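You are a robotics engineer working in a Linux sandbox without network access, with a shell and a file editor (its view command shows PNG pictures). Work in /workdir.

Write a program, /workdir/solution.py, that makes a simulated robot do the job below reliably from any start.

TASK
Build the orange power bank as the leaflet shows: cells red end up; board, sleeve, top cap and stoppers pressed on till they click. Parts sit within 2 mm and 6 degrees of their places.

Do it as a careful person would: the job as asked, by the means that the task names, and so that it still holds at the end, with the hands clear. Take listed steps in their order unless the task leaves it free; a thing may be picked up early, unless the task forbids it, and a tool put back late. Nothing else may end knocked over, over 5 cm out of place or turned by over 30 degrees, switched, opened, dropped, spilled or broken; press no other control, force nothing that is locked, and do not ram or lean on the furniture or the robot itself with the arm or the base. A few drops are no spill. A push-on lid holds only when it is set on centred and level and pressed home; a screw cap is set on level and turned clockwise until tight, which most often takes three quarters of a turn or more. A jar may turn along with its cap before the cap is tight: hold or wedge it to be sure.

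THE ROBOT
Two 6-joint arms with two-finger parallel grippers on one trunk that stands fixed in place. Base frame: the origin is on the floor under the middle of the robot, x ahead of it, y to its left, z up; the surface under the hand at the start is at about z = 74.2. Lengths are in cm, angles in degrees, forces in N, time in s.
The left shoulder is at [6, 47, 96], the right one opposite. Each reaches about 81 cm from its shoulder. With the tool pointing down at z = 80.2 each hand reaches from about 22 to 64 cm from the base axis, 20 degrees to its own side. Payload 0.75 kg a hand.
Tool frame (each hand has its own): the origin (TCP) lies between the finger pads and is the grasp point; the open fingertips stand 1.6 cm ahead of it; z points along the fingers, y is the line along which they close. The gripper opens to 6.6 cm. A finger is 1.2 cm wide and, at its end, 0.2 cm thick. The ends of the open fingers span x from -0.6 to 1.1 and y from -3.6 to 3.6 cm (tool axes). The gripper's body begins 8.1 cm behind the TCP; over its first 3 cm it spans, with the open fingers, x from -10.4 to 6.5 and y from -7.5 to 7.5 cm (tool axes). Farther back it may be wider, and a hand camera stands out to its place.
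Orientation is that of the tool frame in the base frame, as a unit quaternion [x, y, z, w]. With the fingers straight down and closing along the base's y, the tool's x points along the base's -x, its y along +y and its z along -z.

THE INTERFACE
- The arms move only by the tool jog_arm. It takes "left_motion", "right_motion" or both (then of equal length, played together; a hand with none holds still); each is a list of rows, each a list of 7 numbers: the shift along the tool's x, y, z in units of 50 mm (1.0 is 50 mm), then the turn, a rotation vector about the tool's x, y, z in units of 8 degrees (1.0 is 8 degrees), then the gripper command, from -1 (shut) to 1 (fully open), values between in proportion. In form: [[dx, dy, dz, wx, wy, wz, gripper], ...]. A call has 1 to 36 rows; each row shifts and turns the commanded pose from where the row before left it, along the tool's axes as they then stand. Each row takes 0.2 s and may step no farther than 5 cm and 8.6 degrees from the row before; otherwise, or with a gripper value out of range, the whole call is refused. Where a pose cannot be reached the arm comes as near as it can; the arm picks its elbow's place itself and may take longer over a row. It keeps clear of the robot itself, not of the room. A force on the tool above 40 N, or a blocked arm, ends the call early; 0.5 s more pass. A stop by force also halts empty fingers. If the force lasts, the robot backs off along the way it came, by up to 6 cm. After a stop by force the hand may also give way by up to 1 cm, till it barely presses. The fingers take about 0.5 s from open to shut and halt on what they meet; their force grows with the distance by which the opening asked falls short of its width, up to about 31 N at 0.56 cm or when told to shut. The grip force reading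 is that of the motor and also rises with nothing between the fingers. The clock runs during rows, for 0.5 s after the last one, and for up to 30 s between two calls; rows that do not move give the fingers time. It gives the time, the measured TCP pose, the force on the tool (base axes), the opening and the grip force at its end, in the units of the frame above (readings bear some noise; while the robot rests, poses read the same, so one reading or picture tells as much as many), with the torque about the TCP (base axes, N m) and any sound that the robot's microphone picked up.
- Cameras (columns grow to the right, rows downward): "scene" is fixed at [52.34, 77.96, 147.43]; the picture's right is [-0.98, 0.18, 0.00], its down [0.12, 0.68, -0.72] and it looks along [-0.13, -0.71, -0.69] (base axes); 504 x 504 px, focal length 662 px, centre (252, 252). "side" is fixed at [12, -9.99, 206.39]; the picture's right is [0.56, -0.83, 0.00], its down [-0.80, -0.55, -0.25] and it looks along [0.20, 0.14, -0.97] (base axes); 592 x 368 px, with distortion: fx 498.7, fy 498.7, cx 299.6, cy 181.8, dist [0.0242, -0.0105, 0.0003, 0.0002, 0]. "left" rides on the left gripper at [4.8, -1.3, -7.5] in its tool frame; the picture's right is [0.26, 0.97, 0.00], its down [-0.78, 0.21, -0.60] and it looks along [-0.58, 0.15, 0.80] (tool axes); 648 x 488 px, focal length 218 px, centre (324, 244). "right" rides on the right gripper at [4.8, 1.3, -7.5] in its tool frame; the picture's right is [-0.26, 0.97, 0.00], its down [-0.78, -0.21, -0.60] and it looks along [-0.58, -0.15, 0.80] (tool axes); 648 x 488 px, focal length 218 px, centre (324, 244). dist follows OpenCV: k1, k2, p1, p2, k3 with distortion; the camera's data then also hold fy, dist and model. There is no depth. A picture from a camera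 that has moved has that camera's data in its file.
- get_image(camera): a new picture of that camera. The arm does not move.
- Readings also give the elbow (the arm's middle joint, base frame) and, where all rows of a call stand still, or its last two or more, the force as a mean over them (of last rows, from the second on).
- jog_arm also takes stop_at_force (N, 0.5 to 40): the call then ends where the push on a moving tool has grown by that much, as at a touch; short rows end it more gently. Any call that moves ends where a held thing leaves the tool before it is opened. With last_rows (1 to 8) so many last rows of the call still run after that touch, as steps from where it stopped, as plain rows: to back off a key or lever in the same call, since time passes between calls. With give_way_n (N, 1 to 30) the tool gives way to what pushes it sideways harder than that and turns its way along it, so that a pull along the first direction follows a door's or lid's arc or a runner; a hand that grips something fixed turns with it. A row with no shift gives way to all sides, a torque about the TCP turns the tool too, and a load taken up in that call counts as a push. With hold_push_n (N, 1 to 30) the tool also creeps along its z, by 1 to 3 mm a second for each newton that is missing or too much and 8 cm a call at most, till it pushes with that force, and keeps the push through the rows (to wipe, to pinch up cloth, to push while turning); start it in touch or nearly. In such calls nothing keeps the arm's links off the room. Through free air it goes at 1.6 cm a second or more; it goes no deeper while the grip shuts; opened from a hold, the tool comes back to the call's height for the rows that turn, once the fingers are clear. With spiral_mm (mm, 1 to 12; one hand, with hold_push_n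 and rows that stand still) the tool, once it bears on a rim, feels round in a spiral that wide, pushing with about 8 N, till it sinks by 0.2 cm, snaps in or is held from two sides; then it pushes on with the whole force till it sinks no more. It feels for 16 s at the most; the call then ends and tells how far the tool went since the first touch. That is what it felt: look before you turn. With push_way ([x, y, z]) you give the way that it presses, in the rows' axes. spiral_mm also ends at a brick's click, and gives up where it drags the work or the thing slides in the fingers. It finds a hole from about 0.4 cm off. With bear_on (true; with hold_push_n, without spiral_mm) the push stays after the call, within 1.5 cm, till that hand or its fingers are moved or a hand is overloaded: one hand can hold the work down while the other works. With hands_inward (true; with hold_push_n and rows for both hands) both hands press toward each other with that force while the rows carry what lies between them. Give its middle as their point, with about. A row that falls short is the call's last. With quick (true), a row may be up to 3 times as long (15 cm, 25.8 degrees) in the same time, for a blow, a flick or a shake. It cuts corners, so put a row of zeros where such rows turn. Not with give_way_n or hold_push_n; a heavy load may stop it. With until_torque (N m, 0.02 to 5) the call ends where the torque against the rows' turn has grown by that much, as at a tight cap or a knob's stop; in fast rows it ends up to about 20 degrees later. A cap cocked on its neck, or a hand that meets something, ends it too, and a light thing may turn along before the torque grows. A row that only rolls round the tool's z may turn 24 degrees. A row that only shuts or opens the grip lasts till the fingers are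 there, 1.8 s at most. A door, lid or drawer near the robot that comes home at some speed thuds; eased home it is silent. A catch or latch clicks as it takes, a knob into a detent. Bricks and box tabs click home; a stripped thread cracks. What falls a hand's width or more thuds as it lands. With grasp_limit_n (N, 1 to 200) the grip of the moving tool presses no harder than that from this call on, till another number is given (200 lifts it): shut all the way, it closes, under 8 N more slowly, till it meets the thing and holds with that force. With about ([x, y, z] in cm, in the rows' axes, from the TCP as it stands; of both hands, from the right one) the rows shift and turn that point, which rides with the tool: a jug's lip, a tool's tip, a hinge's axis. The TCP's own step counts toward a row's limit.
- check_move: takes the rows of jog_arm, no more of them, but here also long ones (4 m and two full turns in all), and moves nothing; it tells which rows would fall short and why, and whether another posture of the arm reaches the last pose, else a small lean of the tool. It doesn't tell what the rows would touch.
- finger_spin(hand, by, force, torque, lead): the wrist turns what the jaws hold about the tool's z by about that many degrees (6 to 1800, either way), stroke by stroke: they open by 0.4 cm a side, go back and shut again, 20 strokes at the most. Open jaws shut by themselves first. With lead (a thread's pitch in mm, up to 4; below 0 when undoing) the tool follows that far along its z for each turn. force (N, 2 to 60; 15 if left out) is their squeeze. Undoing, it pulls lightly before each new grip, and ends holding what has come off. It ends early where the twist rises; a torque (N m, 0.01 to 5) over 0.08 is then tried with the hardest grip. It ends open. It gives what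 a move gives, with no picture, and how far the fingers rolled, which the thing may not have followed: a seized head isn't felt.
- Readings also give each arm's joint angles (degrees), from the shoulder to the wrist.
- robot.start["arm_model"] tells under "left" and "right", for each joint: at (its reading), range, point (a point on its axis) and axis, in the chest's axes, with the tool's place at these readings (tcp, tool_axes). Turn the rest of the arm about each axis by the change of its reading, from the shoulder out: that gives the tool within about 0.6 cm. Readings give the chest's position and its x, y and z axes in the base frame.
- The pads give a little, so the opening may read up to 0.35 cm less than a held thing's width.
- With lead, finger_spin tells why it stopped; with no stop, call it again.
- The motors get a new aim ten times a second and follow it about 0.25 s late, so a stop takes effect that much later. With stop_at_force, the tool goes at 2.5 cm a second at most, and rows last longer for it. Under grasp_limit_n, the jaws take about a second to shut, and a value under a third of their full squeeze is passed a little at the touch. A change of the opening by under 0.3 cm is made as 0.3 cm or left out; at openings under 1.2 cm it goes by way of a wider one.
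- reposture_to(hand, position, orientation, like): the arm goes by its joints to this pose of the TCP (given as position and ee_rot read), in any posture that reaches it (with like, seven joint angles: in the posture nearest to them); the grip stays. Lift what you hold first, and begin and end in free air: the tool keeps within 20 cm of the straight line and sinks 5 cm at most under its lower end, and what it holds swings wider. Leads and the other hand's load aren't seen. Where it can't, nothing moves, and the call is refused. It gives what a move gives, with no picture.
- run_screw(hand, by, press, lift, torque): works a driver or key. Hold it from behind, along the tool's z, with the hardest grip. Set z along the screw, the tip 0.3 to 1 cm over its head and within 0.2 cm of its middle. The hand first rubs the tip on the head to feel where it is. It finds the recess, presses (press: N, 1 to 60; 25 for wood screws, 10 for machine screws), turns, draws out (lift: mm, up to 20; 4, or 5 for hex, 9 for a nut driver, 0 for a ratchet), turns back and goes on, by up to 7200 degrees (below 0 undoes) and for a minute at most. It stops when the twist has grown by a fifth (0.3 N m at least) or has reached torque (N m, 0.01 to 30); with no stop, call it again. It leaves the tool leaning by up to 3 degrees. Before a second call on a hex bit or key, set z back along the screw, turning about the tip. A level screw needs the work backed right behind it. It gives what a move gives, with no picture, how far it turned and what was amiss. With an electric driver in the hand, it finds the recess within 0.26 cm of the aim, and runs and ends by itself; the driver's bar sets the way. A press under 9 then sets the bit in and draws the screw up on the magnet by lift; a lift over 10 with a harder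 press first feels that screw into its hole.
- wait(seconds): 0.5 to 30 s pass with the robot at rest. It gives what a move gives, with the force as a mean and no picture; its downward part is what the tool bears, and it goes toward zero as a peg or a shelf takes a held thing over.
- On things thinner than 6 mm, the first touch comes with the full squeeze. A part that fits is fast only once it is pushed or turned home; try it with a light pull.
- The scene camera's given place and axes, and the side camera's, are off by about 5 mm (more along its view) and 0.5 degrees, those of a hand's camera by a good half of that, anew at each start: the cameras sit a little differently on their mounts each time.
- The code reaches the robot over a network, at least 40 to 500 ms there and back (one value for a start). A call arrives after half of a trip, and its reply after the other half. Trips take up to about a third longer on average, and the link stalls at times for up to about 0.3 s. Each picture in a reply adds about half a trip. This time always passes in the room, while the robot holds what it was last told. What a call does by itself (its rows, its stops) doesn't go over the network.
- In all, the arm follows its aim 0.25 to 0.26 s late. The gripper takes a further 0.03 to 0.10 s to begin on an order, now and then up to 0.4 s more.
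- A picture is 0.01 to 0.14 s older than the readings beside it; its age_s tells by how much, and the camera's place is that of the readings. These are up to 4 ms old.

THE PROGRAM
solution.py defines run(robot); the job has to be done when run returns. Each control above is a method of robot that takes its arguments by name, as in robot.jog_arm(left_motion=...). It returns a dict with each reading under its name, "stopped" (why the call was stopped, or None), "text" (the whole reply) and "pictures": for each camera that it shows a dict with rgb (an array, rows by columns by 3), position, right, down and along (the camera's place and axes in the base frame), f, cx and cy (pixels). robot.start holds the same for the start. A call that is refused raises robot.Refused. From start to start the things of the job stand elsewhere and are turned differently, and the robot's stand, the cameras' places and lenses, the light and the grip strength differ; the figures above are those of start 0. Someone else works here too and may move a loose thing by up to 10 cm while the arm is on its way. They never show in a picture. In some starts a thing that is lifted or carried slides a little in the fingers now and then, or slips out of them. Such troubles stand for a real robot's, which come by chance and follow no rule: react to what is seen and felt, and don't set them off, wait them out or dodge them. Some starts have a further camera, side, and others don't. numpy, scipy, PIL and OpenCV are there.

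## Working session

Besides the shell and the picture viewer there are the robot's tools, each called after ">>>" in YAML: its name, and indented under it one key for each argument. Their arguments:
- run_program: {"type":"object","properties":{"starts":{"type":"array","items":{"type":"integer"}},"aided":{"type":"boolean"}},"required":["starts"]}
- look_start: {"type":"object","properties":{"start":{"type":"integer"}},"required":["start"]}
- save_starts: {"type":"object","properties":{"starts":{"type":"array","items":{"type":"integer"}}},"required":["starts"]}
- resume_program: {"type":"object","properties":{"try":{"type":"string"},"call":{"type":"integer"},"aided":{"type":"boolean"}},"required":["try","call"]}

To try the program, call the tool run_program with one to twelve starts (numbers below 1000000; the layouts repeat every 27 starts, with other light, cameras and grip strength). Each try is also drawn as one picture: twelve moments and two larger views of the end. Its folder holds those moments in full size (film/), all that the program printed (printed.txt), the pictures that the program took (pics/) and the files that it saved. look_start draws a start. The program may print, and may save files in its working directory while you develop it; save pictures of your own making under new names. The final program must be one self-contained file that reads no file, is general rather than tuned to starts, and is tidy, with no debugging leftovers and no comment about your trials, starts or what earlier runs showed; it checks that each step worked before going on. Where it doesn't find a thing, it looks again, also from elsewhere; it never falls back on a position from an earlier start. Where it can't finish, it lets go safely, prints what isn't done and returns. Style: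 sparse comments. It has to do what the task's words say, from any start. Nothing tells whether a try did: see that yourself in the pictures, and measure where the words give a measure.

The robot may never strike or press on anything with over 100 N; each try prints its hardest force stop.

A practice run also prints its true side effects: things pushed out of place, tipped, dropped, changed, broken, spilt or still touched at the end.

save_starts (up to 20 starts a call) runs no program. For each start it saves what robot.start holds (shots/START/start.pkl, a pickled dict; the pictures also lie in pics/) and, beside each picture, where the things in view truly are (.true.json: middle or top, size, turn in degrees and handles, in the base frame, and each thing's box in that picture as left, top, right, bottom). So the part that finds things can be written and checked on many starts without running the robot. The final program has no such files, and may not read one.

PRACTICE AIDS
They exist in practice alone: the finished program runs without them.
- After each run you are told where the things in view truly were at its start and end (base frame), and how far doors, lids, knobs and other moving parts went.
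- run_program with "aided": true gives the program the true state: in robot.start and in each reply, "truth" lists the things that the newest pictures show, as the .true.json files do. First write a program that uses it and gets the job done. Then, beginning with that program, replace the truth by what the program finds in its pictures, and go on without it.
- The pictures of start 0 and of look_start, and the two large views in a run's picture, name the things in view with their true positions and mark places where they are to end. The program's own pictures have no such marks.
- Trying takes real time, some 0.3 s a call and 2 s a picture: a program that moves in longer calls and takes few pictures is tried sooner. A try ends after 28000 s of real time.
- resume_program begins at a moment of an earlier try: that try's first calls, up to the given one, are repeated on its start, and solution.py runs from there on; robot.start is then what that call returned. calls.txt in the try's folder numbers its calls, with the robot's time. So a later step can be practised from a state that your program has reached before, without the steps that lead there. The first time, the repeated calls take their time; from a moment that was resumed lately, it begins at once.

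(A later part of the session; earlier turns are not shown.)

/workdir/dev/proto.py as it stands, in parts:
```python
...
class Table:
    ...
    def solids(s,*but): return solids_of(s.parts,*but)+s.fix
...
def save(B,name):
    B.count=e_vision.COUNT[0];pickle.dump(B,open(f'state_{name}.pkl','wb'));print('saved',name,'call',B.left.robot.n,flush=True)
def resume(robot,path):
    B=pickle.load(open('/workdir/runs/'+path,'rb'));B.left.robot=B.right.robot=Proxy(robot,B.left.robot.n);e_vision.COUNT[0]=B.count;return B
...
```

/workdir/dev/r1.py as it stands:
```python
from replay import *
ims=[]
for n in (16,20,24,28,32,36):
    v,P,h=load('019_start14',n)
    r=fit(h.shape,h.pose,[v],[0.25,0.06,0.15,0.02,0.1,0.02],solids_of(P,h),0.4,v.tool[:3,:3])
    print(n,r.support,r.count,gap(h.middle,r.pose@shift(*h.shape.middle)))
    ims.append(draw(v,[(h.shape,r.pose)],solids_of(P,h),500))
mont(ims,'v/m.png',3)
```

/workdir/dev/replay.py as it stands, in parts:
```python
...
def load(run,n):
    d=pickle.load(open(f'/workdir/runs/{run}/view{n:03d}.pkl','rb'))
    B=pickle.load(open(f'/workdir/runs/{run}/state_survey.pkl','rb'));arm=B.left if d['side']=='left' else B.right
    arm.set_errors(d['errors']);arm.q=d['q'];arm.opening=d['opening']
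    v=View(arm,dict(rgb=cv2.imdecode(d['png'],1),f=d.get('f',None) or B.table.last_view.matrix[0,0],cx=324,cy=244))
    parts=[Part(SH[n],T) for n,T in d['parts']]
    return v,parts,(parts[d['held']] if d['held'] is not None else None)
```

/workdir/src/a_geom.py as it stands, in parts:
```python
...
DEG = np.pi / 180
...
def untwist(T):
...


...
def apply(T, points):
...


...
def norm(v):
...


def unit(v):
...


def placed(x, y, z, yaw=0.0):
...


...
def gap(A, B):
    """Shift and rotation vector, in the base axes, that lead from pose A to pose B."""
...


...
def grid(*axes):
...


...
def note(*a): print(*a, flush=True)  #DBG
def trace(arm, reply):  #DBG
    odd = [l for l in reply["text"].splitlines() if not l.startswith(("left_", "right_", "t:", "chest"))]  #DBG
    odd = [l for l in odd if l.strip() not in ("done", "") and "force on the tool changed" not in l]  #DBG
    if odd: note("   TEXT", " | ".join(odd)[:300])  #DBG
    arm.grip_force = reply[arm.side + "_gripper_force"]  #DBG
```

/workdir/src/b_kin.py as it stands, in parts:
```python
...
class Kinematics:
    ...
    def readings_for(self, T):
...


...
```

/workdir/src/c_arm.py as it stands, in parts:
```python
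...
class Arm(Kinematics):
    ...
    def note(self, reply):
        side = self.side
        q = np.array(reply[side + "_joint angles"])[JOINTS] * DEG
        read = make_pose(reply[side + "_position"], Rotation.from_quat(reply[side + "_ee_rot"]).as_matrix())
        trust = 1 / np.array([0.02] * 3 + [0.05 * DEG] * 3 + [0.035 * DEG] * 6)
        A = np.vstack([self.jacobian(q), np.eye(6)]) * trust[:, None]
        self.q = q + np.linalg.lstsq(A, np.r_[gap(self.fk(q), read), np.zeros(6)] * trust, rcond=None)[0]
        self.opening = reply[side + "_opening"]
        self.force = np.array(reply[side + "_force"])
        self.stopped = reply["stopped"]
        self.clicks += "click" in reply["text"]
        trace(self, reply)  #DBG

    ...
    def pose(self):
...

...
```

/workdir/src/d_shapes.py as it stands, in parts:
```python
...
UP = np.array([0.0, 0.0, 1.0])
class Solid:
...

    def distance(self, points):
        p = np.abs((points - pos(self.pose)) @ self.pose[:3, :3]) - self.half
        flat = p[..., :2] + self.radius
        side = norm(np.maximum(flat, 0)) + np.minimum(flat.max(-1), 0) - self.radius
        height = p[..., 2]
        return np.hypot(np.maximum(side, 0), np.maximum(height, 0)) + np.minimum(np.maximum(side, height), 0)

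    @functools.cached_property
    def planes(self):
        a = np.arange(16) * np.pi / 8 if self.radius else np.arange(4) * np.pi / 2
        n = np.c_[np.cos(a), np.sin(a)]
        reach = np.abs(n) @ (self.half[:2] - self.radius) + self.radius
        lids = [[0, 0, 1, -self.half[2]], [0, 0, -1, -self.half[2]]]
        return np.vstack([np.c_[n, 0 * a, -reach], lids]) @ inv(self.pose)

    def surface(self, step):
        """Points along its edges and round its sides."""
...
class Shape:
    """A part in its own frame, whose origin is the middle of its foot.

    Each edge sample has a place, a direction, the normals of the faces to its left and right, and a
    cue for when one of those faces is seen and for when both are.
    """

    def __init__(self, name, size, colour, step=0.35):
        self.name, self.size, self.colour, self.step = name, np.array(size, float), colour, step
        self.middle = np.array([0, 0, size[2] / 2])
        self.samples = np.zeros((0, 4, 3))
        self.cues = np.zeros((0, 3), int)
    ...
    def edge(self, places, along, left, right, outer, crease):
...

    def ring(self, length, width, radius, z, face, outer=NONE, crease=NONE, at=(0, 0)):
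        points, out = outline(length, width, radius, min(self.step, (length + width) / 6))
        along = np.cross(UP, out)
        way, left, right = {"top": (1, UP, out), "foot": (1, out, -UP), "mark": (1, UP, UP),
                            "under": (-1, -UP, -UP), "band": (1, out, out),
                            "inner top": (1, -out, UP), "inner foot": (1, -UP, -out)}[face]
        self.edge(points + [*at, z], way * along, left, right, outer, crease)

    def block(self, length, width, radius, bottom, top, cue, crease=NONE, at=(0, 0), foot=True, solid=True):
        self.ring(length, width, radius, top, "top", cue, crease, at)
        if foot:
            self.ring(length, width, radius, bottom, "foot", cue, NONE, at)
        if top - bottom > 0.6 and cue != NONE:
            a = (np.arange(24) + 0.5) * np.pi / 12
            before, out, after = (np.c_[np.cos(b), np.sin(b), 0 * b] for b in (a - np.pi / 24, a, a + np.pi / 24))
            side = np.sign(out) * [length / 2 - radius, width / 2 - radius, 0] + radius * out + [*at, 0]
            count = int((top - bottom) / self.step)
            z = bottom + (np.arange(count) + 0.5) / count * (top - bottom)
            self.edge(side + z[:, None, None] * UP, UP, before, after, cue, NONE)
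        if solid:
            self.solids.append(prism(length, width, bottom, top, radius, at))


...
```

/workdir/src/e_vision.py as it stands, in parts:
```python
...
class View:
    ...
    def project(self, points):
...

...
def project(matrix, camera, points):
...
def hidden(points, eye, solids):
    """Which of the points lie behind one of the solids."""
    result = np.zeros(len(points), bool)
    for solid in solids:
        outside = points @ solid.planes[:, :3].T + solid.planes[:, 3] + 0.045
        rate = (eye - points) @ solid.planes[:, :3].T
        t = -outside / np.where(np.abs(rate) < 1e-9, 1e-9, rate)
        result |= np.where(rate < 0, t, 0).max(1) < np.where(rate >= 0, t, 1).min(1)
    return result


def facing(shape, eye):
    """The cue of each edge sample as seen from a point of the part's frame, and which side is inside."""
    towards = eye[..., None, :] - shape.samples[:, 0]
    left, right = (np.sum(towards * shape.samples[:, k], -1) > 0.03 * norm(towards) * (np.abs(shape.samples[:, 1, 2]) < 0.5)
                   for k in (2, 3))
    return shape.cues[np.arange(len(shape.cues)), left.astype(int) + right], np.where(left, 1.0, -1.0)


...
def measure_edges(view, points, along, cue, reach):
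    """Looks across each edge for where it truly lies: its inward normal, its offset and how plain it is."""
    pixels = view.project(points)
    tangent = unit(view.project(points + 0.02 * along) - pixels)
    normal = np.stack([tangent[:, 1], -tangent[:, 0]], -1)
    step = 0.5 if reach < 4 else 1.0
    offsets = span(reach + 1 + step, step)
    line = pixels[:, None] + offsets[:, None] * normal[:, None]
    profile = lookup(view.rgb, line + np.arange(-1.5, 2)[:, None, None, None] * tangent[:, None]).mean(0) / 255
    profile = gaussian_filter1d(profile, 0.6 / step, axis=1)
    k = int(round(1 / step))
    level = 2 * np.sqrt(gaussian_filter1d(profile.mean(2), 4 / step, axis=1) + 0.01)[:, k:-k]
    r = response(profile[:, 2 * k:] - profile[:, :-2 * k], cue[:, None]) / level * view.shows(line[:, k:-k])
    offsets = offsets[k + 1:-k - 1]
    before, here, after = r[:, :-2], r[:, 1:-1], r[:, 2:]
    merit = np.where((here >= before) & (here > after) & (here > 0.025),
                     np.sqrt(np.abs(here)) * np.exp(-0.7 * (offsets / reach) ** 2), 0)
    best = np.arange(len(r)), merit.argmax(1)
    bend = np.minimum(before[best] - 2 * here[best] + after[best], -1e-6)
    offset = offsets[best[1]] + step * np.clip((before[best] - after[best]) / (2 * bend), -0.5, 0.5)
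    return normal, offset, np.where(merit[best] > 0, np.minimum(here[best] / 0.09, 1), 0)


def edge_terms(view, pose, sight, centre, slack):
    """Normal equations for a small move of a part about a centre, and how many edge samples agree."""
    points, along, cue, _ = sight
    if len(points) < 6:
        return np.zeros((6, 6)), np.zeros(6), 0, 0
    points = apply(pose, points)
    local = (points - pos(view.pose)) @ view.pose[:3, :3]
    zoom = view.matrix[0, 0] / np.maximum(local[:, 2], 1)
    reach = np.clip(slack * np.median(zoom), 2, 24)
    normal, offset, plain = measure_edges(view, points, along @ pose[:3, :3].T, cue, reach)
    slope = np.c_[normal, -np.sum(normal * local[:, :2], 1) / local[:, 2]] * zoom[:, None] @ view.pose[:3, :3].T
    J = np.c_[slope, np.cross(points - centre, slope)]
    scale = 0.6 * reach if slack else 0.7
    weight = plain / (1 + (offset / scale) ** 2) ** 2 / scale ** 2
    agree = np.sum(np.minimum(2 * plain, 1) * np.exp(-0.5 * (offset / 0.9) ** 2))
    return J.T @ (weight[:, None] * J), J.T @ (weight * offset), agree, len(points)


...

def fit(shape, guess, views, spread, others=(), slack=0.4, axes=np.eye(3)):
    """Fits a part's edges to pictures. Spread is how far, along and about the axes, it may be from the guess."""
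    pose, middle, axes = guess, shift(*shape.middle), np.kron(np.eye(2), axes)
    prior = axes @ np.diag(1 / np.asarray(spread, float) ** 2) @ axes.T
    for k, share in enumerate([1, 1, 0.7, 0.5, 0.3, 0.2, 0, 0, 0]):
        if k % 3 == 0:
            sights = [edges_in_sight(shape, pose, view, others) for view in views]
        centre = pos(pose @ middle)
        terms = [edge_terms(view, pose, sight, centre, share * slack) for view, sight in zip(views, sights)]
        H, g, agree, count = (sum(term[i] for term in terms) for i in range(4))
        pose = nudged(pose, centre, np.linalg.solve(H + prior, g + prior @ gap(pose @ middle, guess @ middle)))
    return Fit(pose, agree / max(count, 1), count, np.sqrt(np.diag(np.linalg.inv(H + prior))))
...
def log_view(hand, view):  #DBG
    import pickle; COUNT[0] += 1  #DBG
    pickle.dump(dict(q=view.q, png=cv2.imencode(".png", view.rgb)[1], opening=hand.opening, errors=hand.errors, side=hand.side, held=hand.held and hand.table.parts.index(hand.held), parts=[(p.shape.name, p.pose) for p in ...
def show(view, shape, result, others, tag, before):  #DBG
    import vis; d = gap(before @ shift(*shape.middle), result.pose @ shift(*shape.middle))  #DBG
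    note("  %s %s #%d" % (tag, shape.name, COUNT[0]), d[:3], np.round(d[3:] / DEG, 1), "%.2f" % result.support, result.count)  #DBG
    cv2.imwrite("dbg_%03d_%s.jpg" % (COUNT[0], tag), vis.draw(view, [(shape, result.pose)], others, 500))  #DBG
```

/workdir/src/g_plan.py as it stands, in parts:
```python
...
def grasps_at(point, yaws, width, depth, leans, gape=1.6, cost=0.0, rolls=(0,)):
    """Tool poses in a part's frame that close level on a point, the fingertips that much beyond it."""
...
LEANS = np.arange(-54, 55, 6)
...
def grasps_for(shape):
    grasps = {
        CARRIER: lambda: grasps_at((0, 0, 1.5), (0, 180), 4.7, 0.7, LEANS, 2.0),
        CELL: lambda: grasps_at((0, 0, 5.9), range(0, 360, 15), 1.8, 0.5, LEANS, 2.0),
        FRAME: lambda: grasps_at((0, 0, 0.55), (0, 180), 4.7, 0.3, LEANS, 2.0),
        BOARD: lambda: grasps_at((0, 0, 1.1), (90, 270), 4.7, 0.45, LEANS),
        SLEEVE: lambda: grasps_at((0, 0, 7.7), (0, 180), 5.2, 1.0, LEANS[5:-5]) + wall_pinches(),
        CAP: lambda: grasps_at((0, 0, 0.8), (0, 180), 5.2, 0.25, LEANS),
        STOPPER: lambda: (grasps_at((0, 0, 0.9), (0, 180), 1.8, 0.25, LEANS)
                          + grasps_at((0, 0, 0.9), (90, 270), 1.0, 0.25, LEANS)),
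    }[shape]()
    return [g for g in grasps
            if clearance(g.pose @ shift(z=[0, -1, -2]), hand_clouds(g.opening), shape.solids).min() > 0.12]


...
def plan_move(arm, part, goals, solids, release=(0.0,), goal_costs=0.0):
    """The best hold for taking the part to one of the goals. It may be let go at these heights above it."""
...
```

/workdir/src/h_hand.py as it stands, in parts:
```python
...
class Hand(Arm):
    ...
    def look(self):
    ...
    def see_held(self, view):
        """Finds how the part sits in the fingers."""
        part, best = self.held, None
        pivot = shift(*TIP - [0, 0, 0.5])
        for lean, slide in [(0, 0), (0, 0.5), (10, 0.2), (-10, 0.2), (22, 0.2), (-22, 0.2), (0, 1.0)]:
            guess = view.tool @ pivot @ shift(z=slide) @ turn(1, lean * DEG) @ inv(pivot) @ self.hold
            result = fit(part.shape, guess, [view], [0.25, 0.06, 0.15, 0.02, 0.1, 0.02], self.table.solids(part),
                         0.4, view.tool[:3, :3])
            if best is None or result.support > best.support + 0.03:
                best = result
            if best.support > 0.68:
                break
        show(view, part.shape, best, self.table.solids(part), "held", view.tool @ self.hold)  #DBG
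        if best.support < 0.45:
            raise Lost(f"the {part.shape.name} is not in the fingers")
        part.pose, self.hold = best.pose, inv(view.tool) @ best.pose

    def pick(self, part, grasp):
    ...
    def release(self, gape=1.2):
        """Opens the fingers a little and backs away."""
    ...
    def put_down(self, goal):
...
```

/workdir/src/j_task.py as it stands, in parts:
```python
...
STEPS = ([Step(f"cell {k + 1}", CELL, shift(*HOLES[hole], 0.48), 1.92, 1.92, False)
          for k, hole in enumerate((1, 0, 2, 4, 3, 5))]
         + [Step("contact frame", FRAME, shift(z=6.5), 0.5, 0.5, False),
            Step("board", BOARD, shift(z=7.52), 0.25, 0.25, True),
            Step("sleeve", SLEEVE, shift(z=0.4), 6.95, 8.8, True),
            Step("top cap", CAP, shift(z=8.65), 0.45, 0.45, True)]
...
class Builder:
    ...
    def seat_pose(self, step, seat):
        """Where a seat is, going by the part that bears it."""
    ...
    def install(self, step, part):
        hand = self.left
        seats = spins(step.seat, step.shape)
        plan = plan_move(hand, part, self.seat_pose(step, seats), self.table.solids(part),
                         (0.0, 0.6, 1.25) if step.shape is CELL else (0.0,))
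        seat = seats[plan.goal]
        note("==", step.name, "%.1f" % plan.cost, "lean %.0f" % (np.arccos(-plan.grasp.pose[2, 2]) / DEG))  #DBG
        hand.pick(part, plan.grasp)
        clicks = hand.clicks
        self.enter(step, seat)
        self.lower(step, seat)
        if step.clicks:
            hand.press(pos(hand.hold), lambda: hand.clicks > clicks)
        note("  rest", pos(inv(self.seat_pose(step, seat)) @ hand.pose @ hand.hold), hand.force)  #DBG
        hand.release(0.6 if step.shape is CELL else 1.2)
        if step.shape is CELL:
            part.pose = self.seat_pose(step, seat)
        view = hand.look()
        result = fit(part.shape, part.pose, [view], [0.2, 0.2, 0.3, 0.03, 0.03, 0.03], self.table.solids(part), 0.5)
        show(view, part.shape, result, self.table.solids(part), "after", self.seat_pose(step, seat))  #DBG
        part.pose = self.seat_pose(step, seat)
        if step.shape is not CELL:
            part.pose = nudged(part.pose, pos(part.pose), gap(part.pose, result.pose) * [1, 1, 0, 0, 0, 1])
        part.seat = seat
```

View /workdir/v/m.png

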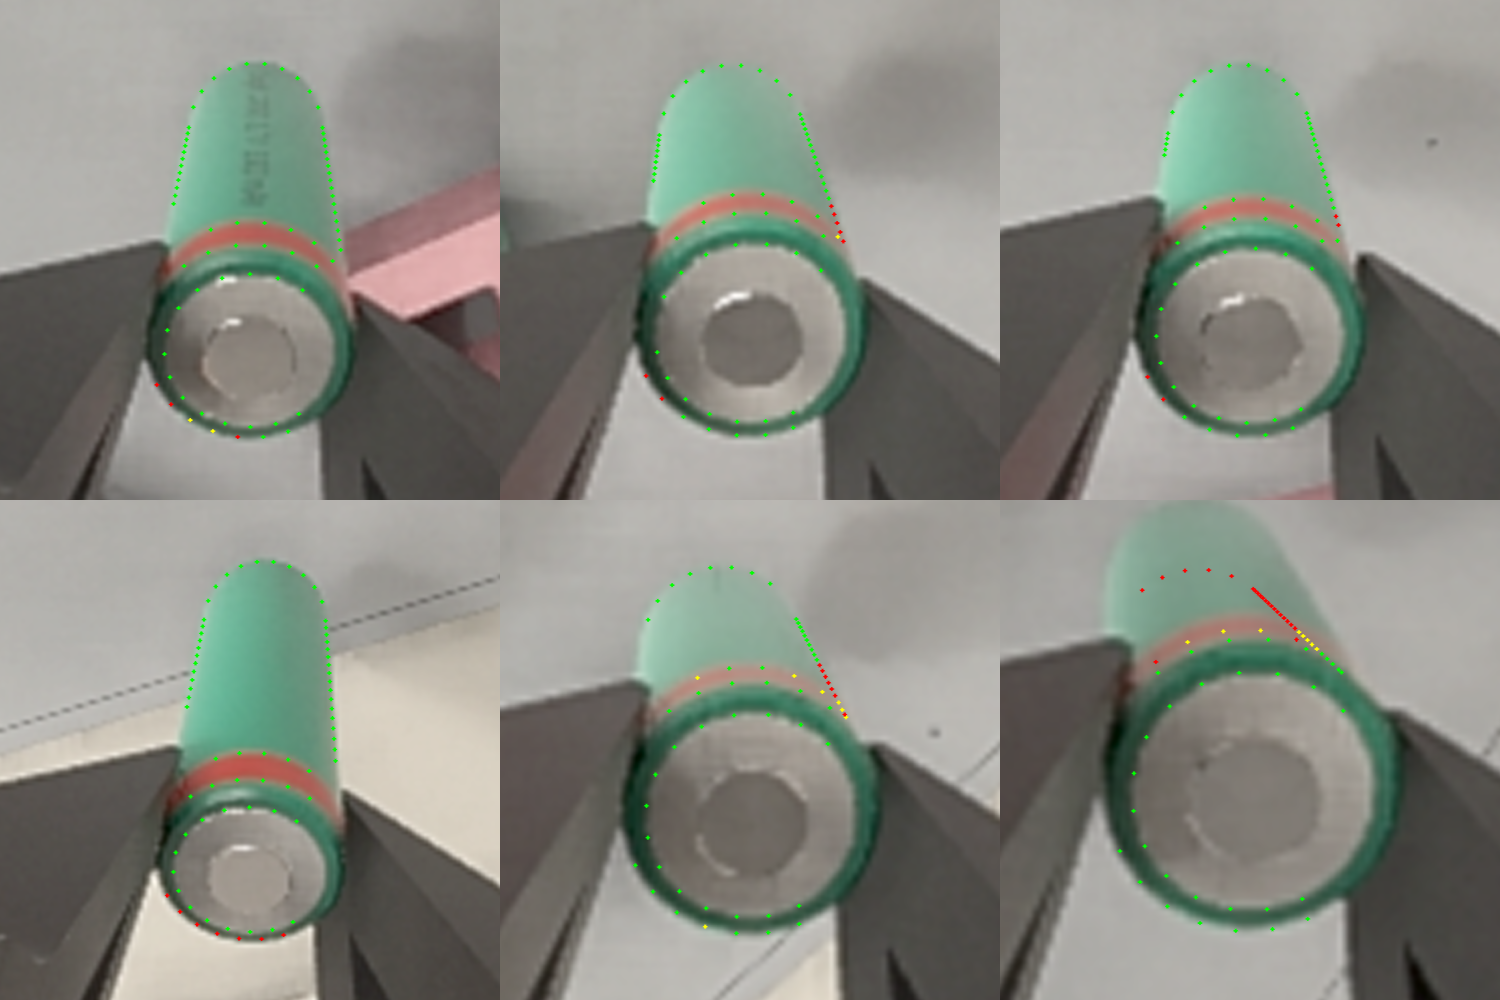

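```bash
cd /workdir; python3 - <<'E'
import re
def sub(f,a,b,n=1):
    s=open(f).read();assert a in s,(f,a);open(f,'w').write(s.replace(a,b) if n==0 else s.replace(a,b,n))
sub('src/a_geom.py','''and "force on the tool changed" not in l]''','''and "force on the tool changed" not in l and "joints allow" not in l]''')
# sample lengths
sub('src/d_shapes.py','''        along = np.cross(UP, out)
''','''        along = np.cross(UP, out) * norm(points - np.roll(points, 1, 0)).mean()
''')
sub('src/d_shapes.py','''self.edge(side + z[:, None, None] * UP, UP, before''','''self.edge(side + z[:, None, None] * UP, UP * (top - bottom) / count, before''')
sub('src/d_shapes.py','''Each edge sample has a place, a direction, the''','''Each edge sample has a place, a run, the''')
sub('src/e_vision.py','''solid.planes[:, 3] + 0.045''','''solid.planes[:, 3] + 0.06''')
sub('src/e_vision.py','''    left, right = (np.sum(towards * shape.samples[:, k], -1) > 0.03 * norm(towards) * (np.abs(shape.samples[:, 1, 2]) < 0.5)
                   for k in (2, 3))
''','''    grazing = 0.03 * norm(towards) * (np.abs(shape.samples[:, 1, 2]) < 0.05)
    left, right = (np.sum(towards * shape.samples[:, k], -1) > grazing for k in (2, 3))
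''')
sub('src/e_vision.py','''    tangent = unit(view.project(points + 0.02 * along) - pixels)
''','''    tangent = unit(view.project(points + 0.1 * along) - pixels)
''')
sub('src/e_vision.py','''    normal, offset, plain = measure_edges(view, points, along @ pose[:3, :3].T, cue, reach)
''','''    along = along @ pose[:3, :3].T
    normal, offset, plain = measure_edges(view, points, along, cue, reach)
    share = np.minimum(norm(view.project(points + along) - view.project(points)) / 2.5, 1)
''')
sub('src/e_vision.py','''    weight = plain / (1''','''    weight = share * plain / (1''')
sub('src/e_vision.py','''np.sum(np.minimum(2 * plain, 1)''','''np.sum(share * np.minimum(2 * plain, 1)''')
sub('src/e_vision.py','''agree, len(points)''','''agree, share.sum()''')
sub('src/e_vision.py','''"%.2f" % result.support, result.count)''','''"%.2f" % result.support, int(result.count))''')
sub('src/e_vision.py','''opening=hand.opening,''','''opening=hand.opening, f=view.matrix[0, 0],''')
sub('src/h_hand.py','''        for lean, slide in [(0, 0), (0, 0.5), (10, 0.2), (-10, 0.2), (22, 0.2), (-22, 0.2), (0, 1.0)]:
''','''        for slack, lean, slide in [(0.15, 0, 0), (0.4, 0, 0), (0.4, 0, 0.5), (0.4, 10, 0.2), (0.4, -10, 0.2),
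                                   (0.4, 22, 0.2), (0.4, -22, 0.2), (0.4, 0, 1.0)]:
''')
sub('src/h_hand.py','''                         0.4, view.tool[:3, :3])
            if best is None or result.support > best.support + 0.03:''','''                         slack, view.tool[:3, :3])
            if best is None or merit(result) > merit(best) + 2:''')
sub('src/e_vision.py','''def fit(shape''','''def merit(result):
    return (result.support - 0.3) * result.count


def fit(shape''')
sub('src/g_plan.py','''@functools.cache
def grasps_for''','''def cell_grasps():
    """Holds at the cell's top, the better the less the camera looks along it."""
    grasps = grasps_at((0, 0, 5.9), range(0, 360, 15), 1.8, 0.5, LEANS, 2.0)
    eyes = [apply(g.pose, [4.8, 0, -7.4])[0] - [0, 0, 6.5] for g in grasps]
    return [g._replace(cost=max(26 - np.arccos(unit(eye)[2]) / DEG, 0) / 1.5) for g, eye in zip(grasps, eyes)]


@functools.cache
def grasps_for''')
sub('src/g_plan.py','''CELL: lambda: grasps_at((0, 0, 5.9), range(0, 360, 15), 1.8, 0.5, LEANS, 2.0),''','''CELL: cell_grasps,''')
sub('src/j_task.py','''        hand.release(0.6 if''','''        hand.see_held(hand.look())
        note("  seen", gap(self.seat_pose(step, seat), part.pose) / np.r_[1, 1, 1, DEG, DEG, DEG])  #DBG
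        hand.release(0.6 if''')
E
sed -i 's/,0.4,v.tool/,0.15,v.tool/' dev/r1.py; python3 dev/r1.py
cat > solution.py <<'E'
import sys; sys.path.insert(0,'/workdir/dev')
from proto import *
def run(robot):
    B=resume(robot,'019_start14/state_3.pkl');P=B.table.parts
    for k,step in enumerate(STEPS[:8]):
        if k>3: B.install(step,P[6-k] if k<6 else P[k+1]);save(B,str(k))
E
```

```text
16 0.8404124332692533 62.44997773967709 [-0.06  0.08  0.02  0.01 -0.01  0.  ]
20 0.7957106902526146 56.81741255954415 [-0.11  0.03  0.04 -0.01  0.   -0.  ]
24 0.8441045120358596 54.62226518180755 [-0.02  0.02  0.04  0.   -0.   -0.  ]
28 0.8427185094870246 67.04140205840488 [ 0.02 -0.   -0.05  0.01 -0.01 -0.  ]
32 0.7295694916818699 49.89917192730808 [-0.04  0.03 -0.04  0.01  0.01  0.  ]
36 0.5694956345445795 48.71197294020563 [-0.01  0.07 -0.04 -0.01  0.   -0.  ]
```

>>> resume_program:
  try: "019_start14"
  call: 113
  aided: true

```text
start 14: the program ran to its end; ended at 301 s after 106 calls; force stops 0; side effects: none; picture: runs/020_start14/film.png
truly, at the start (base frame, cm): cell carrier middle [42.8, 19.0, 75.4], turned -141.0 degrees; lithium cell middle [53.8, 30.0, 77.4], turned 82.0 degrees; lithium cell middle [54.1, 35.4, 77.4], turned 140.0 degrees; lithium cell middle [56.7, 12.2, 77.4], turned 180.0 degrees; lithium cell middle [31.9, 32.3, 77.4], turned 50.0 degrees; lithium cell middle [31.2, 37.4, 77.4], turned 164.0 degrees; lithium cell middle [36.1, 27.9, 77.4], turned -104.0 degrees; contact frame middle [53.5, 19.2, 74.8], turned 39.0 degrees; charger board middle [31.3, 16.0, 75.7], turned 41.0 degrees; case sleeve middle [44.1, 7.7, 76.8], turned -84.0 degrees; top cap middle [53.5, 45.5, 74.7], turned 95.0 degrees; dust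 stopper middle [26.1, 33.3, 74.8], turned 60.0 degrees; dust stopper middle [28.8, 5.8, 74.8], turned -98.0 degrees; upper cover middle [28.5, -9.0, 74.7], turned -90.0 degrees; back shell middle [45.5, -9.5, 75.1], turned -90.0 degrees; lower cover middle [28.5, -19.0, 74.7], turned -90.0 degrees
truly, at the end (base frame, cm): cell carrier middle [43.1, 18.8, 75.4], turned -140.0 degrees; lithium cell middle [40.7, 18.2, 77.9], turned 100.0 degrees; lithium cell middle [44.1, 21.0, 77.9], turned 94.0 degrees; lithium cell middle [42.4, 19.7, 77.9], turned 163.0 degrees; lithium cell middle [42.1, 16.6, 77.9], turned 120.0 degrees; lithium cell middle [45.5, 19.4, 77.9], turned -125.0 degrees; lithium cell middle [43.8, 17.9, 77.9], turned -95.0 degrees; contact frame middle [43.1, 18.8, 81.3], turned 40.0 degrees; charger board middle [43.1, 18.8, 82.5], turned 40.0 degrees; case sleeve middle [44.1, 7.7, 76.8], turned -84.0 degrees; top cap middle [53.5, 45.5, 74.7], turned 95.0 degrees; dust stopper middle [26.1, 33.3, 74.8], turned 60.0 degrees; dust stopper middle [28.8, 5.8, 74.8], turned -98.0 degrees; back shell middle [45.5, -9.5, 75.1], turned -90.0 degrees; leaflet middle [75.0, 22.7, 87.3], turned -85.0 degrees; upper cover middle [28.5, -9.0, 74.7], turned -90.0 degrees
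7.5  4.7  1.1]
  lower [-0.   -0.02  1.15] [-2.7  0.7  2.5] None
  rest [-0.   -0.02  1.15] [-2.7  0.7  2.5]
  held cell #34 [-0.04  0.16  0.1 ] [ 1.5  0.4 -0.1] 0.67 64
  seen [-0.04  0.24  1.25  1.83  1.15  0.5 ]
  after cell #35 [-0.03  0.21  0.42] [-1.2  0.7  0.1] 0.72 86
saved 4 call 141
== cell 6 4.3 lean 6
  see cell #36 [-0.05 -0.03  0.01] [-0. -0. -0.] 0.80 93
  grip [-0.01  0.06  0.01] [-0.06  0.16  0.06] 1.7 33.4
  held cell #37 [-0.04 -0.01 -0.05] [-0.2  0.2 -0. ] 0.87 68
  held cell #38 [-0.43  0.07 -0.1 ] [ 1.5  9.  -0.3] 0.83 78
  stack stack #38 [ 0.04 -0.06 -0.  ] [-0. -0.  0.] 0.66 423
  enter [-0.02  0.05 -0.06] [-0.01 -0.02 -0.01] [-3.7  3.9  2.1]
  lower [ 0.05 -0.13  0.95] [ 1.5 -0.5  2.3] None
  rest [ 0.05 -0.13  0.95] [ 1.5 -0.5  2.3]
  held cell #39 [-0.07 -0.03  0.1 ] [-0.4  0.3 -0.1] 0.65 64
  seen [ 0.05 -0.08  1.05  0.04  0.26  0.18]
  after cell #40 [-0.17 -0.06  0.26] [-0.3  0.  -0.1] 0.73 85
saved 5 call 167
== contact frame 2.7 lean 0
  see frame #41 [-0.02 -0.02  0.01] [-0.2  0.4  0.1] 0.84 204
  grip [ 0.15 -0.07 -0.07] [-0.43 -0.17 -0.12] 4.59 32.6
  held frame #42 [ 0.   -0.01 -0.  ] [0.2 1.  0.1] 0.81 182
  held frame #43 [ 0.01  0.01 -0.02] [0.2 0.3 0. ] 0.77 182
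  stack stack #43 [-0.04 -0.02  0.  ] [-0.  -0.  -0.1] 0.62 286
  enter [-0.02 -0.01  0.06] [-0.05 -0.05  0.05] [-6.7  4.8  2.1]
  lower [-0.04 -0.05  0.05] [0.1 0.2 5.9] None
  rest [-0.04 -0.05  0.05] [0.1 0.2 5.9]
  held frame #44 [ 0.  0. -0.] [0.3 0.2 0.1] 0.77 182
  seen [ 0.   -0.06  0.04  0.29  0.45 -0.08]
  after frame #45 [ 0.02 -0.04  0.06] [-0.2  1.7 -0.1] 0.83 204
saved 6 call 191
== board 1.8 lean 0
  see board #46 [-0.   -0.03  0.02] [ 0.  -0.4 -0. ] 0.93 132
  grip [-0.02  0.    0.01] [ 0.18  0.14 -1.31] 4.52 33.0
  held board #47 [ 0.01 -0.02  0.  ] [0.3 0.8 1. ] 0.89 74
  held board #48 [-0.   -0.01 -0.36] [ 0.2  0.1 -1. ] 0.88 80
  stack stack #48 [0.02 0.04 0.01] [-0.   0.  -0.1] 0.84 191
  enter [ 0.04 -0.06  0.01] [-0.04 -0.03  0.26] [-5.3  5.3  4.8]
  lower [-0.08 -0.12  0.11] [0.  0.6 8.9] None
   push 6 [ 2.8 -2.2 15. ] [ 0.04  0.04 -0.1 ] 0
   TEXT heard: snap
   push 12 [ 4.5 -1.6 20.3] [ 0.01  0.07 -0.19] 0
   push 18 [ 4.7 -2.3 24.1] [ 0.01  0.07 -0.21] 0
   push 24 [ 6.4 -4.6 29.9] [-0.    0.08 -0.26] 0
  rest [-0.05 -0.07 -0.03] [-2.8  3.   2.7]
  held board #49 [-0.01  0.02  0.03] [1.  0.8 0. ] 0.90 78
  seen [-0.   -0.06  0.    0.6   0.56 -0.21]
  after board #50 [-0.   -0.05  0.02] [ 0.  -0.4 -0.1] 0.93 132
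saved 7 call 219
```

```bash
cd /workdir; python3 - <<'E'
def sub(f,a,b,n=1):
    s=open(f).read();assert a in s,(f,a);open(f,'w').write(s.replace(a,b) if n==0 else s.replace(a,b,n))
sub('src/c_arm.py','''self.clicks += "click" in reply["text"]''','''self.clicks += any(line.startswith("heard") and ("snap" in line or "click" in line)
                           for line in reply["text"].splitlines())''')
E
cat > solution.py <<'E'
import sys; sys.path.insert(0,'/workdir/dev')
from proto import *
def run(robot):
    B=resume(robot,'020_start14/state_7.pkl');P=B.table.parts;L=B.left;S=P[9]
    goals=placed(*grid([0],np.arange(0,360,15)*DEG).T*0,0)
    goals=np.array([placed(x,y,MAT_Z,a*DEG) for x,y in [(34,24),(33,30),(44,6),(52,12),(52,24)] for a in range(0,360,15)])
    plan=plan_move(L,S,goals,B.table.solids(S))
    print(plan.cost,pos(goals[plan.goal]),untwist(plan.grasp.pose),flush=True)
    L.pick(S,plan.grasp);save(B,'pinch')
    L.put_down(goals[plan.goal]);save(B,'stood')
    for k in range(8,12):
        B.install(STEPS[k],P[k+1]);save(B,str(k))
E
python3 - <<'E'
import sys; sys.path.insert(0,'/workdir/dev')
from proto import *
B=pickle.load(open('runs/020_start14/state_7.pkl','rb'));P=B.table.parts;L=B.left;S=P[9]
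goals=np.array([placed(x,y,MAT_Z,a*DEG) for x,y in [(34,24),(33,30),(44,6),(52,12),(52,24)] for a in range(0,360,15)])
t=time.time();plan=plan_move(L,S,goals,B.table.solids(S))
print(plan.cost,goals[plan.goal],plan.grasp,time.time()-t,len(grasps_for(SLEEVE)))
print(S.pose@plan.grasp.pose,L.readings_for(S.pose@plan.grasp.pose)/DEG,L.readings_for(goals[plan.goal]@plan.grasp.pose)/DEG)
E
```

```text
13.670116688205084 [[-0.   1.   0.  33. ]
 [-1.  -0.   0.  30. ]
 [ 0.   0.   1.  74.2]
 [ 0.   0.   0.   1. ]] Grasp(pose=array([[-0.  , -1.  , -0.  , -3.61],
       [-0.71,  0.  , -0.71,  0.52],
       [ 0.71,  0.  , -0.71,  8.25],
       [ 0.  ,  0.  ,  0.  ,  1.  ]]), width=0.18, opening=2.3800000000000003, cost=6.0) 0.24979615211486816 114
[[-0.7  -0.11  0.7  38.91]
 [-0.08  0.99  0.08 10.98]
 [-0.71  0.   -0.71 77.34]
 [ 0.    0.    0.    1.  ]] [ 63.23  40.17 102.63 -70.17  41.9  126.33] [17.82 34.77 98.89 13.12 86.48 13.21]
```

>>> resume_program:
  try: "020_start14"
  call: 219
  aided: true

```text
start 14: the program crashed; ended at 304 s after 2 calls; force stops 0; side effects: none; picture: runs/021_start14/film.png
truly, at the start (base frame, cm): cell carrier middle [42.8, 19.0, 75.4], turned -141.0 degrees; lithium cell middle [53.8, 30.0, 77.4], turned 82.0 degrees; lithium cell middle [54.1, 35.4, 77.4], turned 140.0 degrees; lithium cell middle [56.7, 12.2, 77.4], turned 180.0 degrees; lithium cell middle [31.9, 32.3, 77.4], turned 50.0 degrees; lithium cell middle [31.2, 37.4, 77.4], turned 164.0 degrees; lithium cell middle [36.1, 27.9, 77.4], turned -104.0 degrees; contact frame middle [53.5, 19.2, 74.8], turned 39.0 degrees; charger board middle [31.3, 16.0, 75.7], turned 41.0 degrees; case sleeve middle [44.1, 7.7, 76.8], turned -84.0 degrees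; top cap middle [53.5, 45.5, 74.7], turned 95.0 degrees; dust stopper middle [26.1, 33.3, 74.8], turned 60.0 degrees; dust stopper middle [28.8, 5.8, 74.8], turned -98.0 degrees; upper cover middle [28.5, -9.0, 74.7], turned -90.0 degrees; back shell middle [45.5, -9.5, 75.1], turned -90.0 degrees; lower cover middle [28.5, -19.0, 74.7], turned -90.0 degrees
truly, at the end (base frame, cm): cell carrier middle [43.0, 18.8, 75.4], turned -140.0 degrees; lithium cell middle [53.8, 30.0, 77.4], turned 82.0 degrees; lithium cell middle [55.6, 38.0, 75.1], turned 143.0 degrees; lithium cell middle [42.3, 19.7, 77.9], turned 163.0 degrees; lithium cell middle [42.1, 16.6, 77.9], turned 120.0 degrees; lithium cell middle [45.4, 19.4, 77.9], turned -125.0 degrees; lithium cell middle [43.7, 18.0, 77.9], turned -95.0 degrees; contact frame middle [53.5, 19.2, 74.8], turned 39.0 degrees; charger board middle [31.3, 16.0, 75.7], turned 41.0 degrees; case sleeve middle [44.1, 7.7, 76.8], turned -84.0 degrees; top cap middle [53.5, 45.5, 74.7], turned 95.0 degrees; dust stopper middle [26.1, 33.3, 74.8], turned 60.0 degrees; dust stopper middle [28.8, 5.8, 74.8], turned -98.0 degrees; leaflet middle [75.0, 22.7, 87.3], turned -85.0 degrees; speaker box middle [28.5, -32.0, 75.2], turned -90.0 degrees; back shell middle [45.5, -9.5, 75.1], turned -90.0 degrees
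13.670116688205084 [33.  30.  74.2] [-3.61  0.52  8.25  1.76 -1.76  0.73]
  see sleeve #51 [0. 0. 0.] [0. 0. 0.] 0.00 0
Traceback (most recent call last):
  File "solution.py", line 9, in run
    L.pick(S,plan.grasp);save(B,'pinch')
    ~~~~~~^^^^^^^^^^^^^^
  File "/workdir/src/h_hand.py", line 82, in pick
    self.see(part, self.look())
    ~~~~~~~~^^^^^^^^^^^^^^^^^^^
  File "/workdir/src/h_hand.py", line 56, in see
    raise Lost(f"the {part.shape.name} is not where it was")
h_hand.Lost: the sleeve is not where it was
```

```bash
cd /workdir; sed -n '110,120p' runs/020_start14/calls.txt | cut -c1-200; tail -3 runs/020_start14/calls.txt | cut -c1-200; wc -l runs/0{19,20,21}_start14/calls.txt; sed -n '110,120p' runs/021_start14/calls.txt | cut -c1-200; tail -4 runs/021_start14/calls.txt | cut -c1-200; head -12 runs/020_start14/printed.txt; ls runs/020_start14 | head -80 | tr '\n' ' '
```

```text
110 161.8 s jog_arm
111 163.2 s jog_arm
112 164.8 s jog_arm
113 164.9 s get_image
114 170.0 s jog_arm
115 170.1 s get_image
116 171.8 s jog_arm
117 172.8 s jog_arm
118 173.8 s jog_arm
119 175.0 s jog_arm
120 176.6 s jog_arm
217 299.0 s jog_arm
218 300.6 s jog_arm
219 300.6 s get_image
  145 runs/019_start14/calls.txt
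  219 runs/020_start14/calls.txt
  221 runs/021_start14/calls.txt
  585 total
110 161.8 s jog_arm
111 163.2 s jog_arm
112 164.8 s jog_arm
113 164.9 s get_image
114 170.0 s jog_arm
115 170.1 s get_image
116 171.8 s jog_arm
117 172.8 s jog_arm
118 173.8 s jog_arm
119 175.0 s jog_arm
120 176.6 s jog_arm
218 298.7 s jog_arm
219 298.8 s get_image
220 304.3 s jog_arm
221 304.4 s get_image
== cell 5 4.3 lean 12
  see cell #31 [-0.06  0.03  0.  ] [ 0. -0. -0.] 0.78 102
  grip [ 0.05 -0.06  0.  ] [ 0.36  0.22 -0.45] 1.7 33.1
  held cell #32 [ 0.01 -0.03 -0.03] [ 0.1  0.1 -0.1] 0.83 75
  held cell #33 [-0.02  0.28  0.16] [6.3 0.7 0.1] 0.71 77
  stack stack #33 [ 0.11 -0.   -0.  ] [-0.1  0.  -0.4] 0.65 387
  enter [-0.01  0.06 -0.04] [ 0.02 -0.02 -0.05] [-7.5  4.7  1.1]
  lower [-0.   -0.02  1.15] [-2.7  0.7  2.5] None
  rest [-0.   -0.02  1.15] [-2.7  0.7  2.5]
  held cell #34 [-0.04  0.16  0.1 ] [ 1.5  0.4 -0.1] 0.67 64
  seen [-0.04  0.24  1.25  1.83  1.15  0.5 ]
  after cell #35 [-0.03  0.21  0.42] [-1.2  0.7  0.1] 0.72 86
calls.txt dbg_031_see.jpg dbg_032_held.jpg dbg_033_held.jpg dbg_033_stack.jpg dbg_034_held.jpg dbg_035_after.jpg dbg_036_see.jpg dbg_037_held.jpg dbg_038_held.jpg dbg_038_stack.jpg dbg_039_held.jpg dbg_040_after.jpg dbg_041_see.jpg dbg_042_held.jpg dbg_043_held.jpg dbg_043_stack.jpg dbg_044_held.jpg dbg_045_after.jpg dbg_046_see.jpg dbg_047_held.jpg dbg_048_held.jpg dbg_048_stack.jpg dbg_049_held.jpg dbg_050_after.jpg film film.png pics printed.txt solution.py state_4.pkl state_5.pkl state_6.pkl state_7.pkl view031.pkl view032.pkl view033.pkl view034.pkl view035.pkl view036.pkl view037.pkl view038.pkl view039.pkl view040.pkl view041.pkl view042.pkl view043.pkl view044.pkl view045.pkl view046.pkl view047.pkl view048.pkl view049.pkl view050.pkl 
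```

View /workdir/runs/021_start14/film.png

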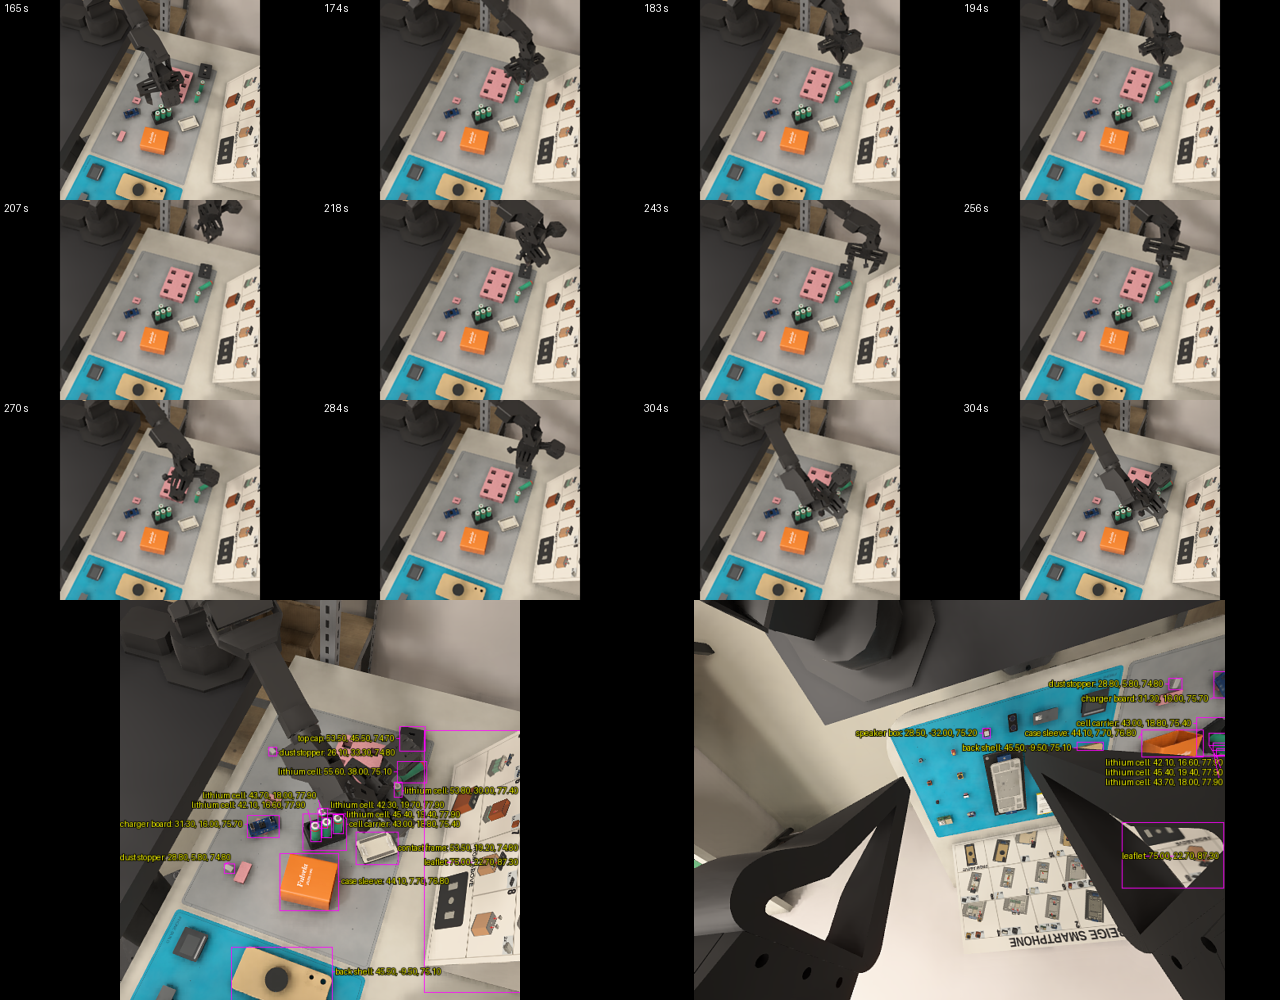

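```bash
cd /workdir; cat > solution.py <<'E'
import sys; sys.path.insert(0,'/workdir/dev')
from proto import *
def run(robot):
    B=resume(robot,'019_start14/state_3.pkl');P=B.table.parts;L=B.left;S=P[9]
    for k in range(4,8):
        B.install(STEPS[k],P[6-k] if k<6 else P[k+1]);save(B,str(k))
    goals=np.array([placed(x,y,MAT_Z,a*DEG) for x,y in [(34,24),(33,30),(44,6),(52,12),(52,24)] for a in range(0,360,15)])
    plan=plan_move(L,S,goals,B.table.solids(S))
    print(plan.cost,pos(goals[plan.goal]),untwist(plan.grasp.pose),flush=True)
    L.pick(S,plan.grasp);save(B,'pinch')
    L.put_down(goals[plan.goal]);save(B,'stood')
    for k in range(8,12):
        B.install(STEPS[k],P[k+1]);save(B,str(k))
E
```

```text
(no output)
```

>>> resume_program:
  try: "019_start14"
  call: 113
  aided: true

```text
start 14: the program crashed; ended at 387 s after 161 calls; force stops 0; side effects: none; picture: runs/022_start14/film.png
truly, at the start (base frame, cm): cell carrier middle [42.8, 19.0, 75.4], turned -141.0 degrees; lithium cell middle [53.8, 30.0, 77.4], turned 82.0 degrees; lithium cell middle [54.1, 35.4, 77.4], turned 140.0 degrees; lithium cell middle [56.7, 12.2, 77.4], turned 180.0 degrees; lithium cell middle [31.9, 32.3, 77.4], turned 50.0 degrees; lithium cell middle [31.2, 37.4, 77.4], turned 164.0 degrees; lithium cell middle [36.1, 27.9, 77.4], turned -104.0 degrees; contact frame middle [53.5, 19.2, 74.8], turned 39.0 degrees; charger board middle [31.3, 16.0, 75.7], turned 41.0 degrees; case sleeve middle [44.1, 7.7, 76.8], turned -84.0 degrees; top cap middle [53.5, 45.5, 74.7], turned 95.0 degrees; dust stopper middle [26.1, 33.3, 74.8], turned 60.0 degrees; dust stopper middle [28.8, 5.8, 74.8], turned -98.0 degrees; upper cover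 middle [28.5, -9.0, 74.7], turned -90.0 degrees; back shell middle [45.5, -9.5, 75.1], turned -90.0 degrees; lower cover middle [28.5, -19.0, 74.7], turned -90.0 degrees
truly, at the end (base frame, cm): cell carrier middle [43.3, 18.7, 75.4], turned -141.0 degrees; lithium cell middle [40.9, 18.2, 77.9], turned 92.0 degrees; lithium cell middle [44.3, 21.0, 77.9], turned 96.0 degrees; lithium cell middle [42.6, 19.6, 77.9], turned 163.0 degrees; contact frame middle [43.3, 18.7, 81.3], turned 39.0 degrees; charger board middle [43.3, 18.7, 82.5], turned 39.0 degrees; case sleeve middle [43.3, 18.7, 79.1], turned 39.0 degrees; top cap middle [43.3, 18.7, 83.4], turned -141.0 degrees; dust stopper middle [26.1, 33.3, 74.8], turned 60.0 degrees; dust stopper middle [28.8, 5.8, 74.8], turned -98.0 degrees; leaflet middle [75.0, 22.7, 87.3], turned -85.0 degrees; back shell middle [45.5, -9.5, 75.1], turned -90.0 degrees; upper cover middle [28.5, -9.0, 74.7], turned -90.0 degrees; speaker box middle [28.5, -32.0, 75.2], turned -90.0 degrees; camera window middle [28.0, -26.0, 75.1], turned -90.0 degrees; lower cover middle [28.5, -19.0, 74.7], turned -90.0 degrees
2   0.02 -0.12] 0.14 33.2
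  held sleeve #52 [ 0.46  0.06 -0.04] [-0.2 -0.2 -0.2] 0.94 50
saved pinch call 216
  held sleeve #53 [-0.26  0.01 -0.05] [ 0.3  3.9 -0. ] 0.98 48
  see sleeve #54 [-0.03 -0.    0.08] [-0.  -0.1  0.1] 0.94 94
saved stood call 226
== sleeve 1.6 lean 0
  see sleeve #55 [ 0.1  -0.02  0.05] [ 0.3 -0.1 -0.1] 0.91 120
  grip [-0.04 -0.   -0.  ] [0.19 0.34 0.09] 5.1 32.6
  held sleeve #56 [-0.04  0.08 -0.08] [-0.2  0.7  0.2] 0.89 111
  held sleeve #57 [-0.01 -0.   -0.02] [ 0.2 -0.3 -0. ] 0.94 107
  stack stack #57 [ 0.08 -0.09  0.  ] [ 0.  -0.   0.5] 0.65 260
  enter [ 0.04  0.02 -0.04] [-0.04  0.1  -0.04] [-7.8  6.6 -0.5]
  lower [ 0.02 -0.01  0.28] [-0.3 -0.6  8.7] None
   push 6 [ 0.4 -1.1 14.4] [ 0.01 -0.01 -0.07] 1
   TEXT heard: snap
   push 12 [ 1.9 -1.9 20.8] [-0.03 -0.05 -0.18] 2
  rest [-0.04  0.    0.18] [-5.2  4.  -2.6]
  held sleeve #58 [0.02 0.   0.01] [-0.1 -0.1 -0.1] 0.95 69
  seen [-0.   -0.02  0.19  0.28  0.42  0.02]
  after sleeve #59 [0.04 0.05 0.21] [ 0.2  0.1 -0.1] 0.99 71
saved 8 call 250
== top cap 2.9 lean 0
  see cap #60 [-0.04 -0.02  0.03] [ 0.3 -0.1 -0.2] 0.86 100
  grip [-0.03  0.06 -0.  ] [0.   0.38 0.48] 5.07 33.1
  held cap #61 [-0.01 -0.04 -0.02] [-0.2  0.4 -0.4] 0.87 89
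  held cap #62 [-0.02 -0.01 -0.01] [ 0.4 -0.2  0.2] 0.88 88
  stack stack #62 [-0.02 -0.05 -0.  ] [ 0.  -0.  -0.3] 0.95 31
  enter [-0.04  0.04  0.  ] [ 0.05 -0.07  0.22] [-7.7  7.1  3.9]
  lower [-0.03  0.16  0.18] [-2.7  1.2  9.3] None
   push 6 [-1.8  0.9 15.4] [-0.02  0.02 -0.05] 2
   TEXT heard: snap
   push 12 [ 0.   0.9 19.3] [-0.01  0.06 -0.18] 3
  rest [-0.05  0.11  0.08] [-2.1  2.2  3.5]
  held cap #63 [ 0.01  0.01 -0.01] [0.3 0.  0. ] 0.95 89
  seen [ 0.12 -0.04  0.07  0.36  0.06 -0.06]
  after cap #64 [ 0.11 -0.04  0.07] [ 0.5 -0.1 -0.1] 0.96 100
saved 9 call 274
Traceback (most recent call last):
  File "solution.py", line 13, in run
    B.install(STEPS[k],P[k+1]);save(B,str(k))
    ~~~~~~~~~^^^^^^^^^^^^^^^^^
  File "/workdir/src/j_task.py", line 108, in install
    note("==", step.name, "%.1f" % plan.cost, "lean %.0f" % (np.arccos(-plan.grasp.pose[2, 2]) / DEG))  #DBG
                                                                        ^^^^^^^^^^^^^^^
AttributeError: 'NoneType' object has no attribute 'pose'
```

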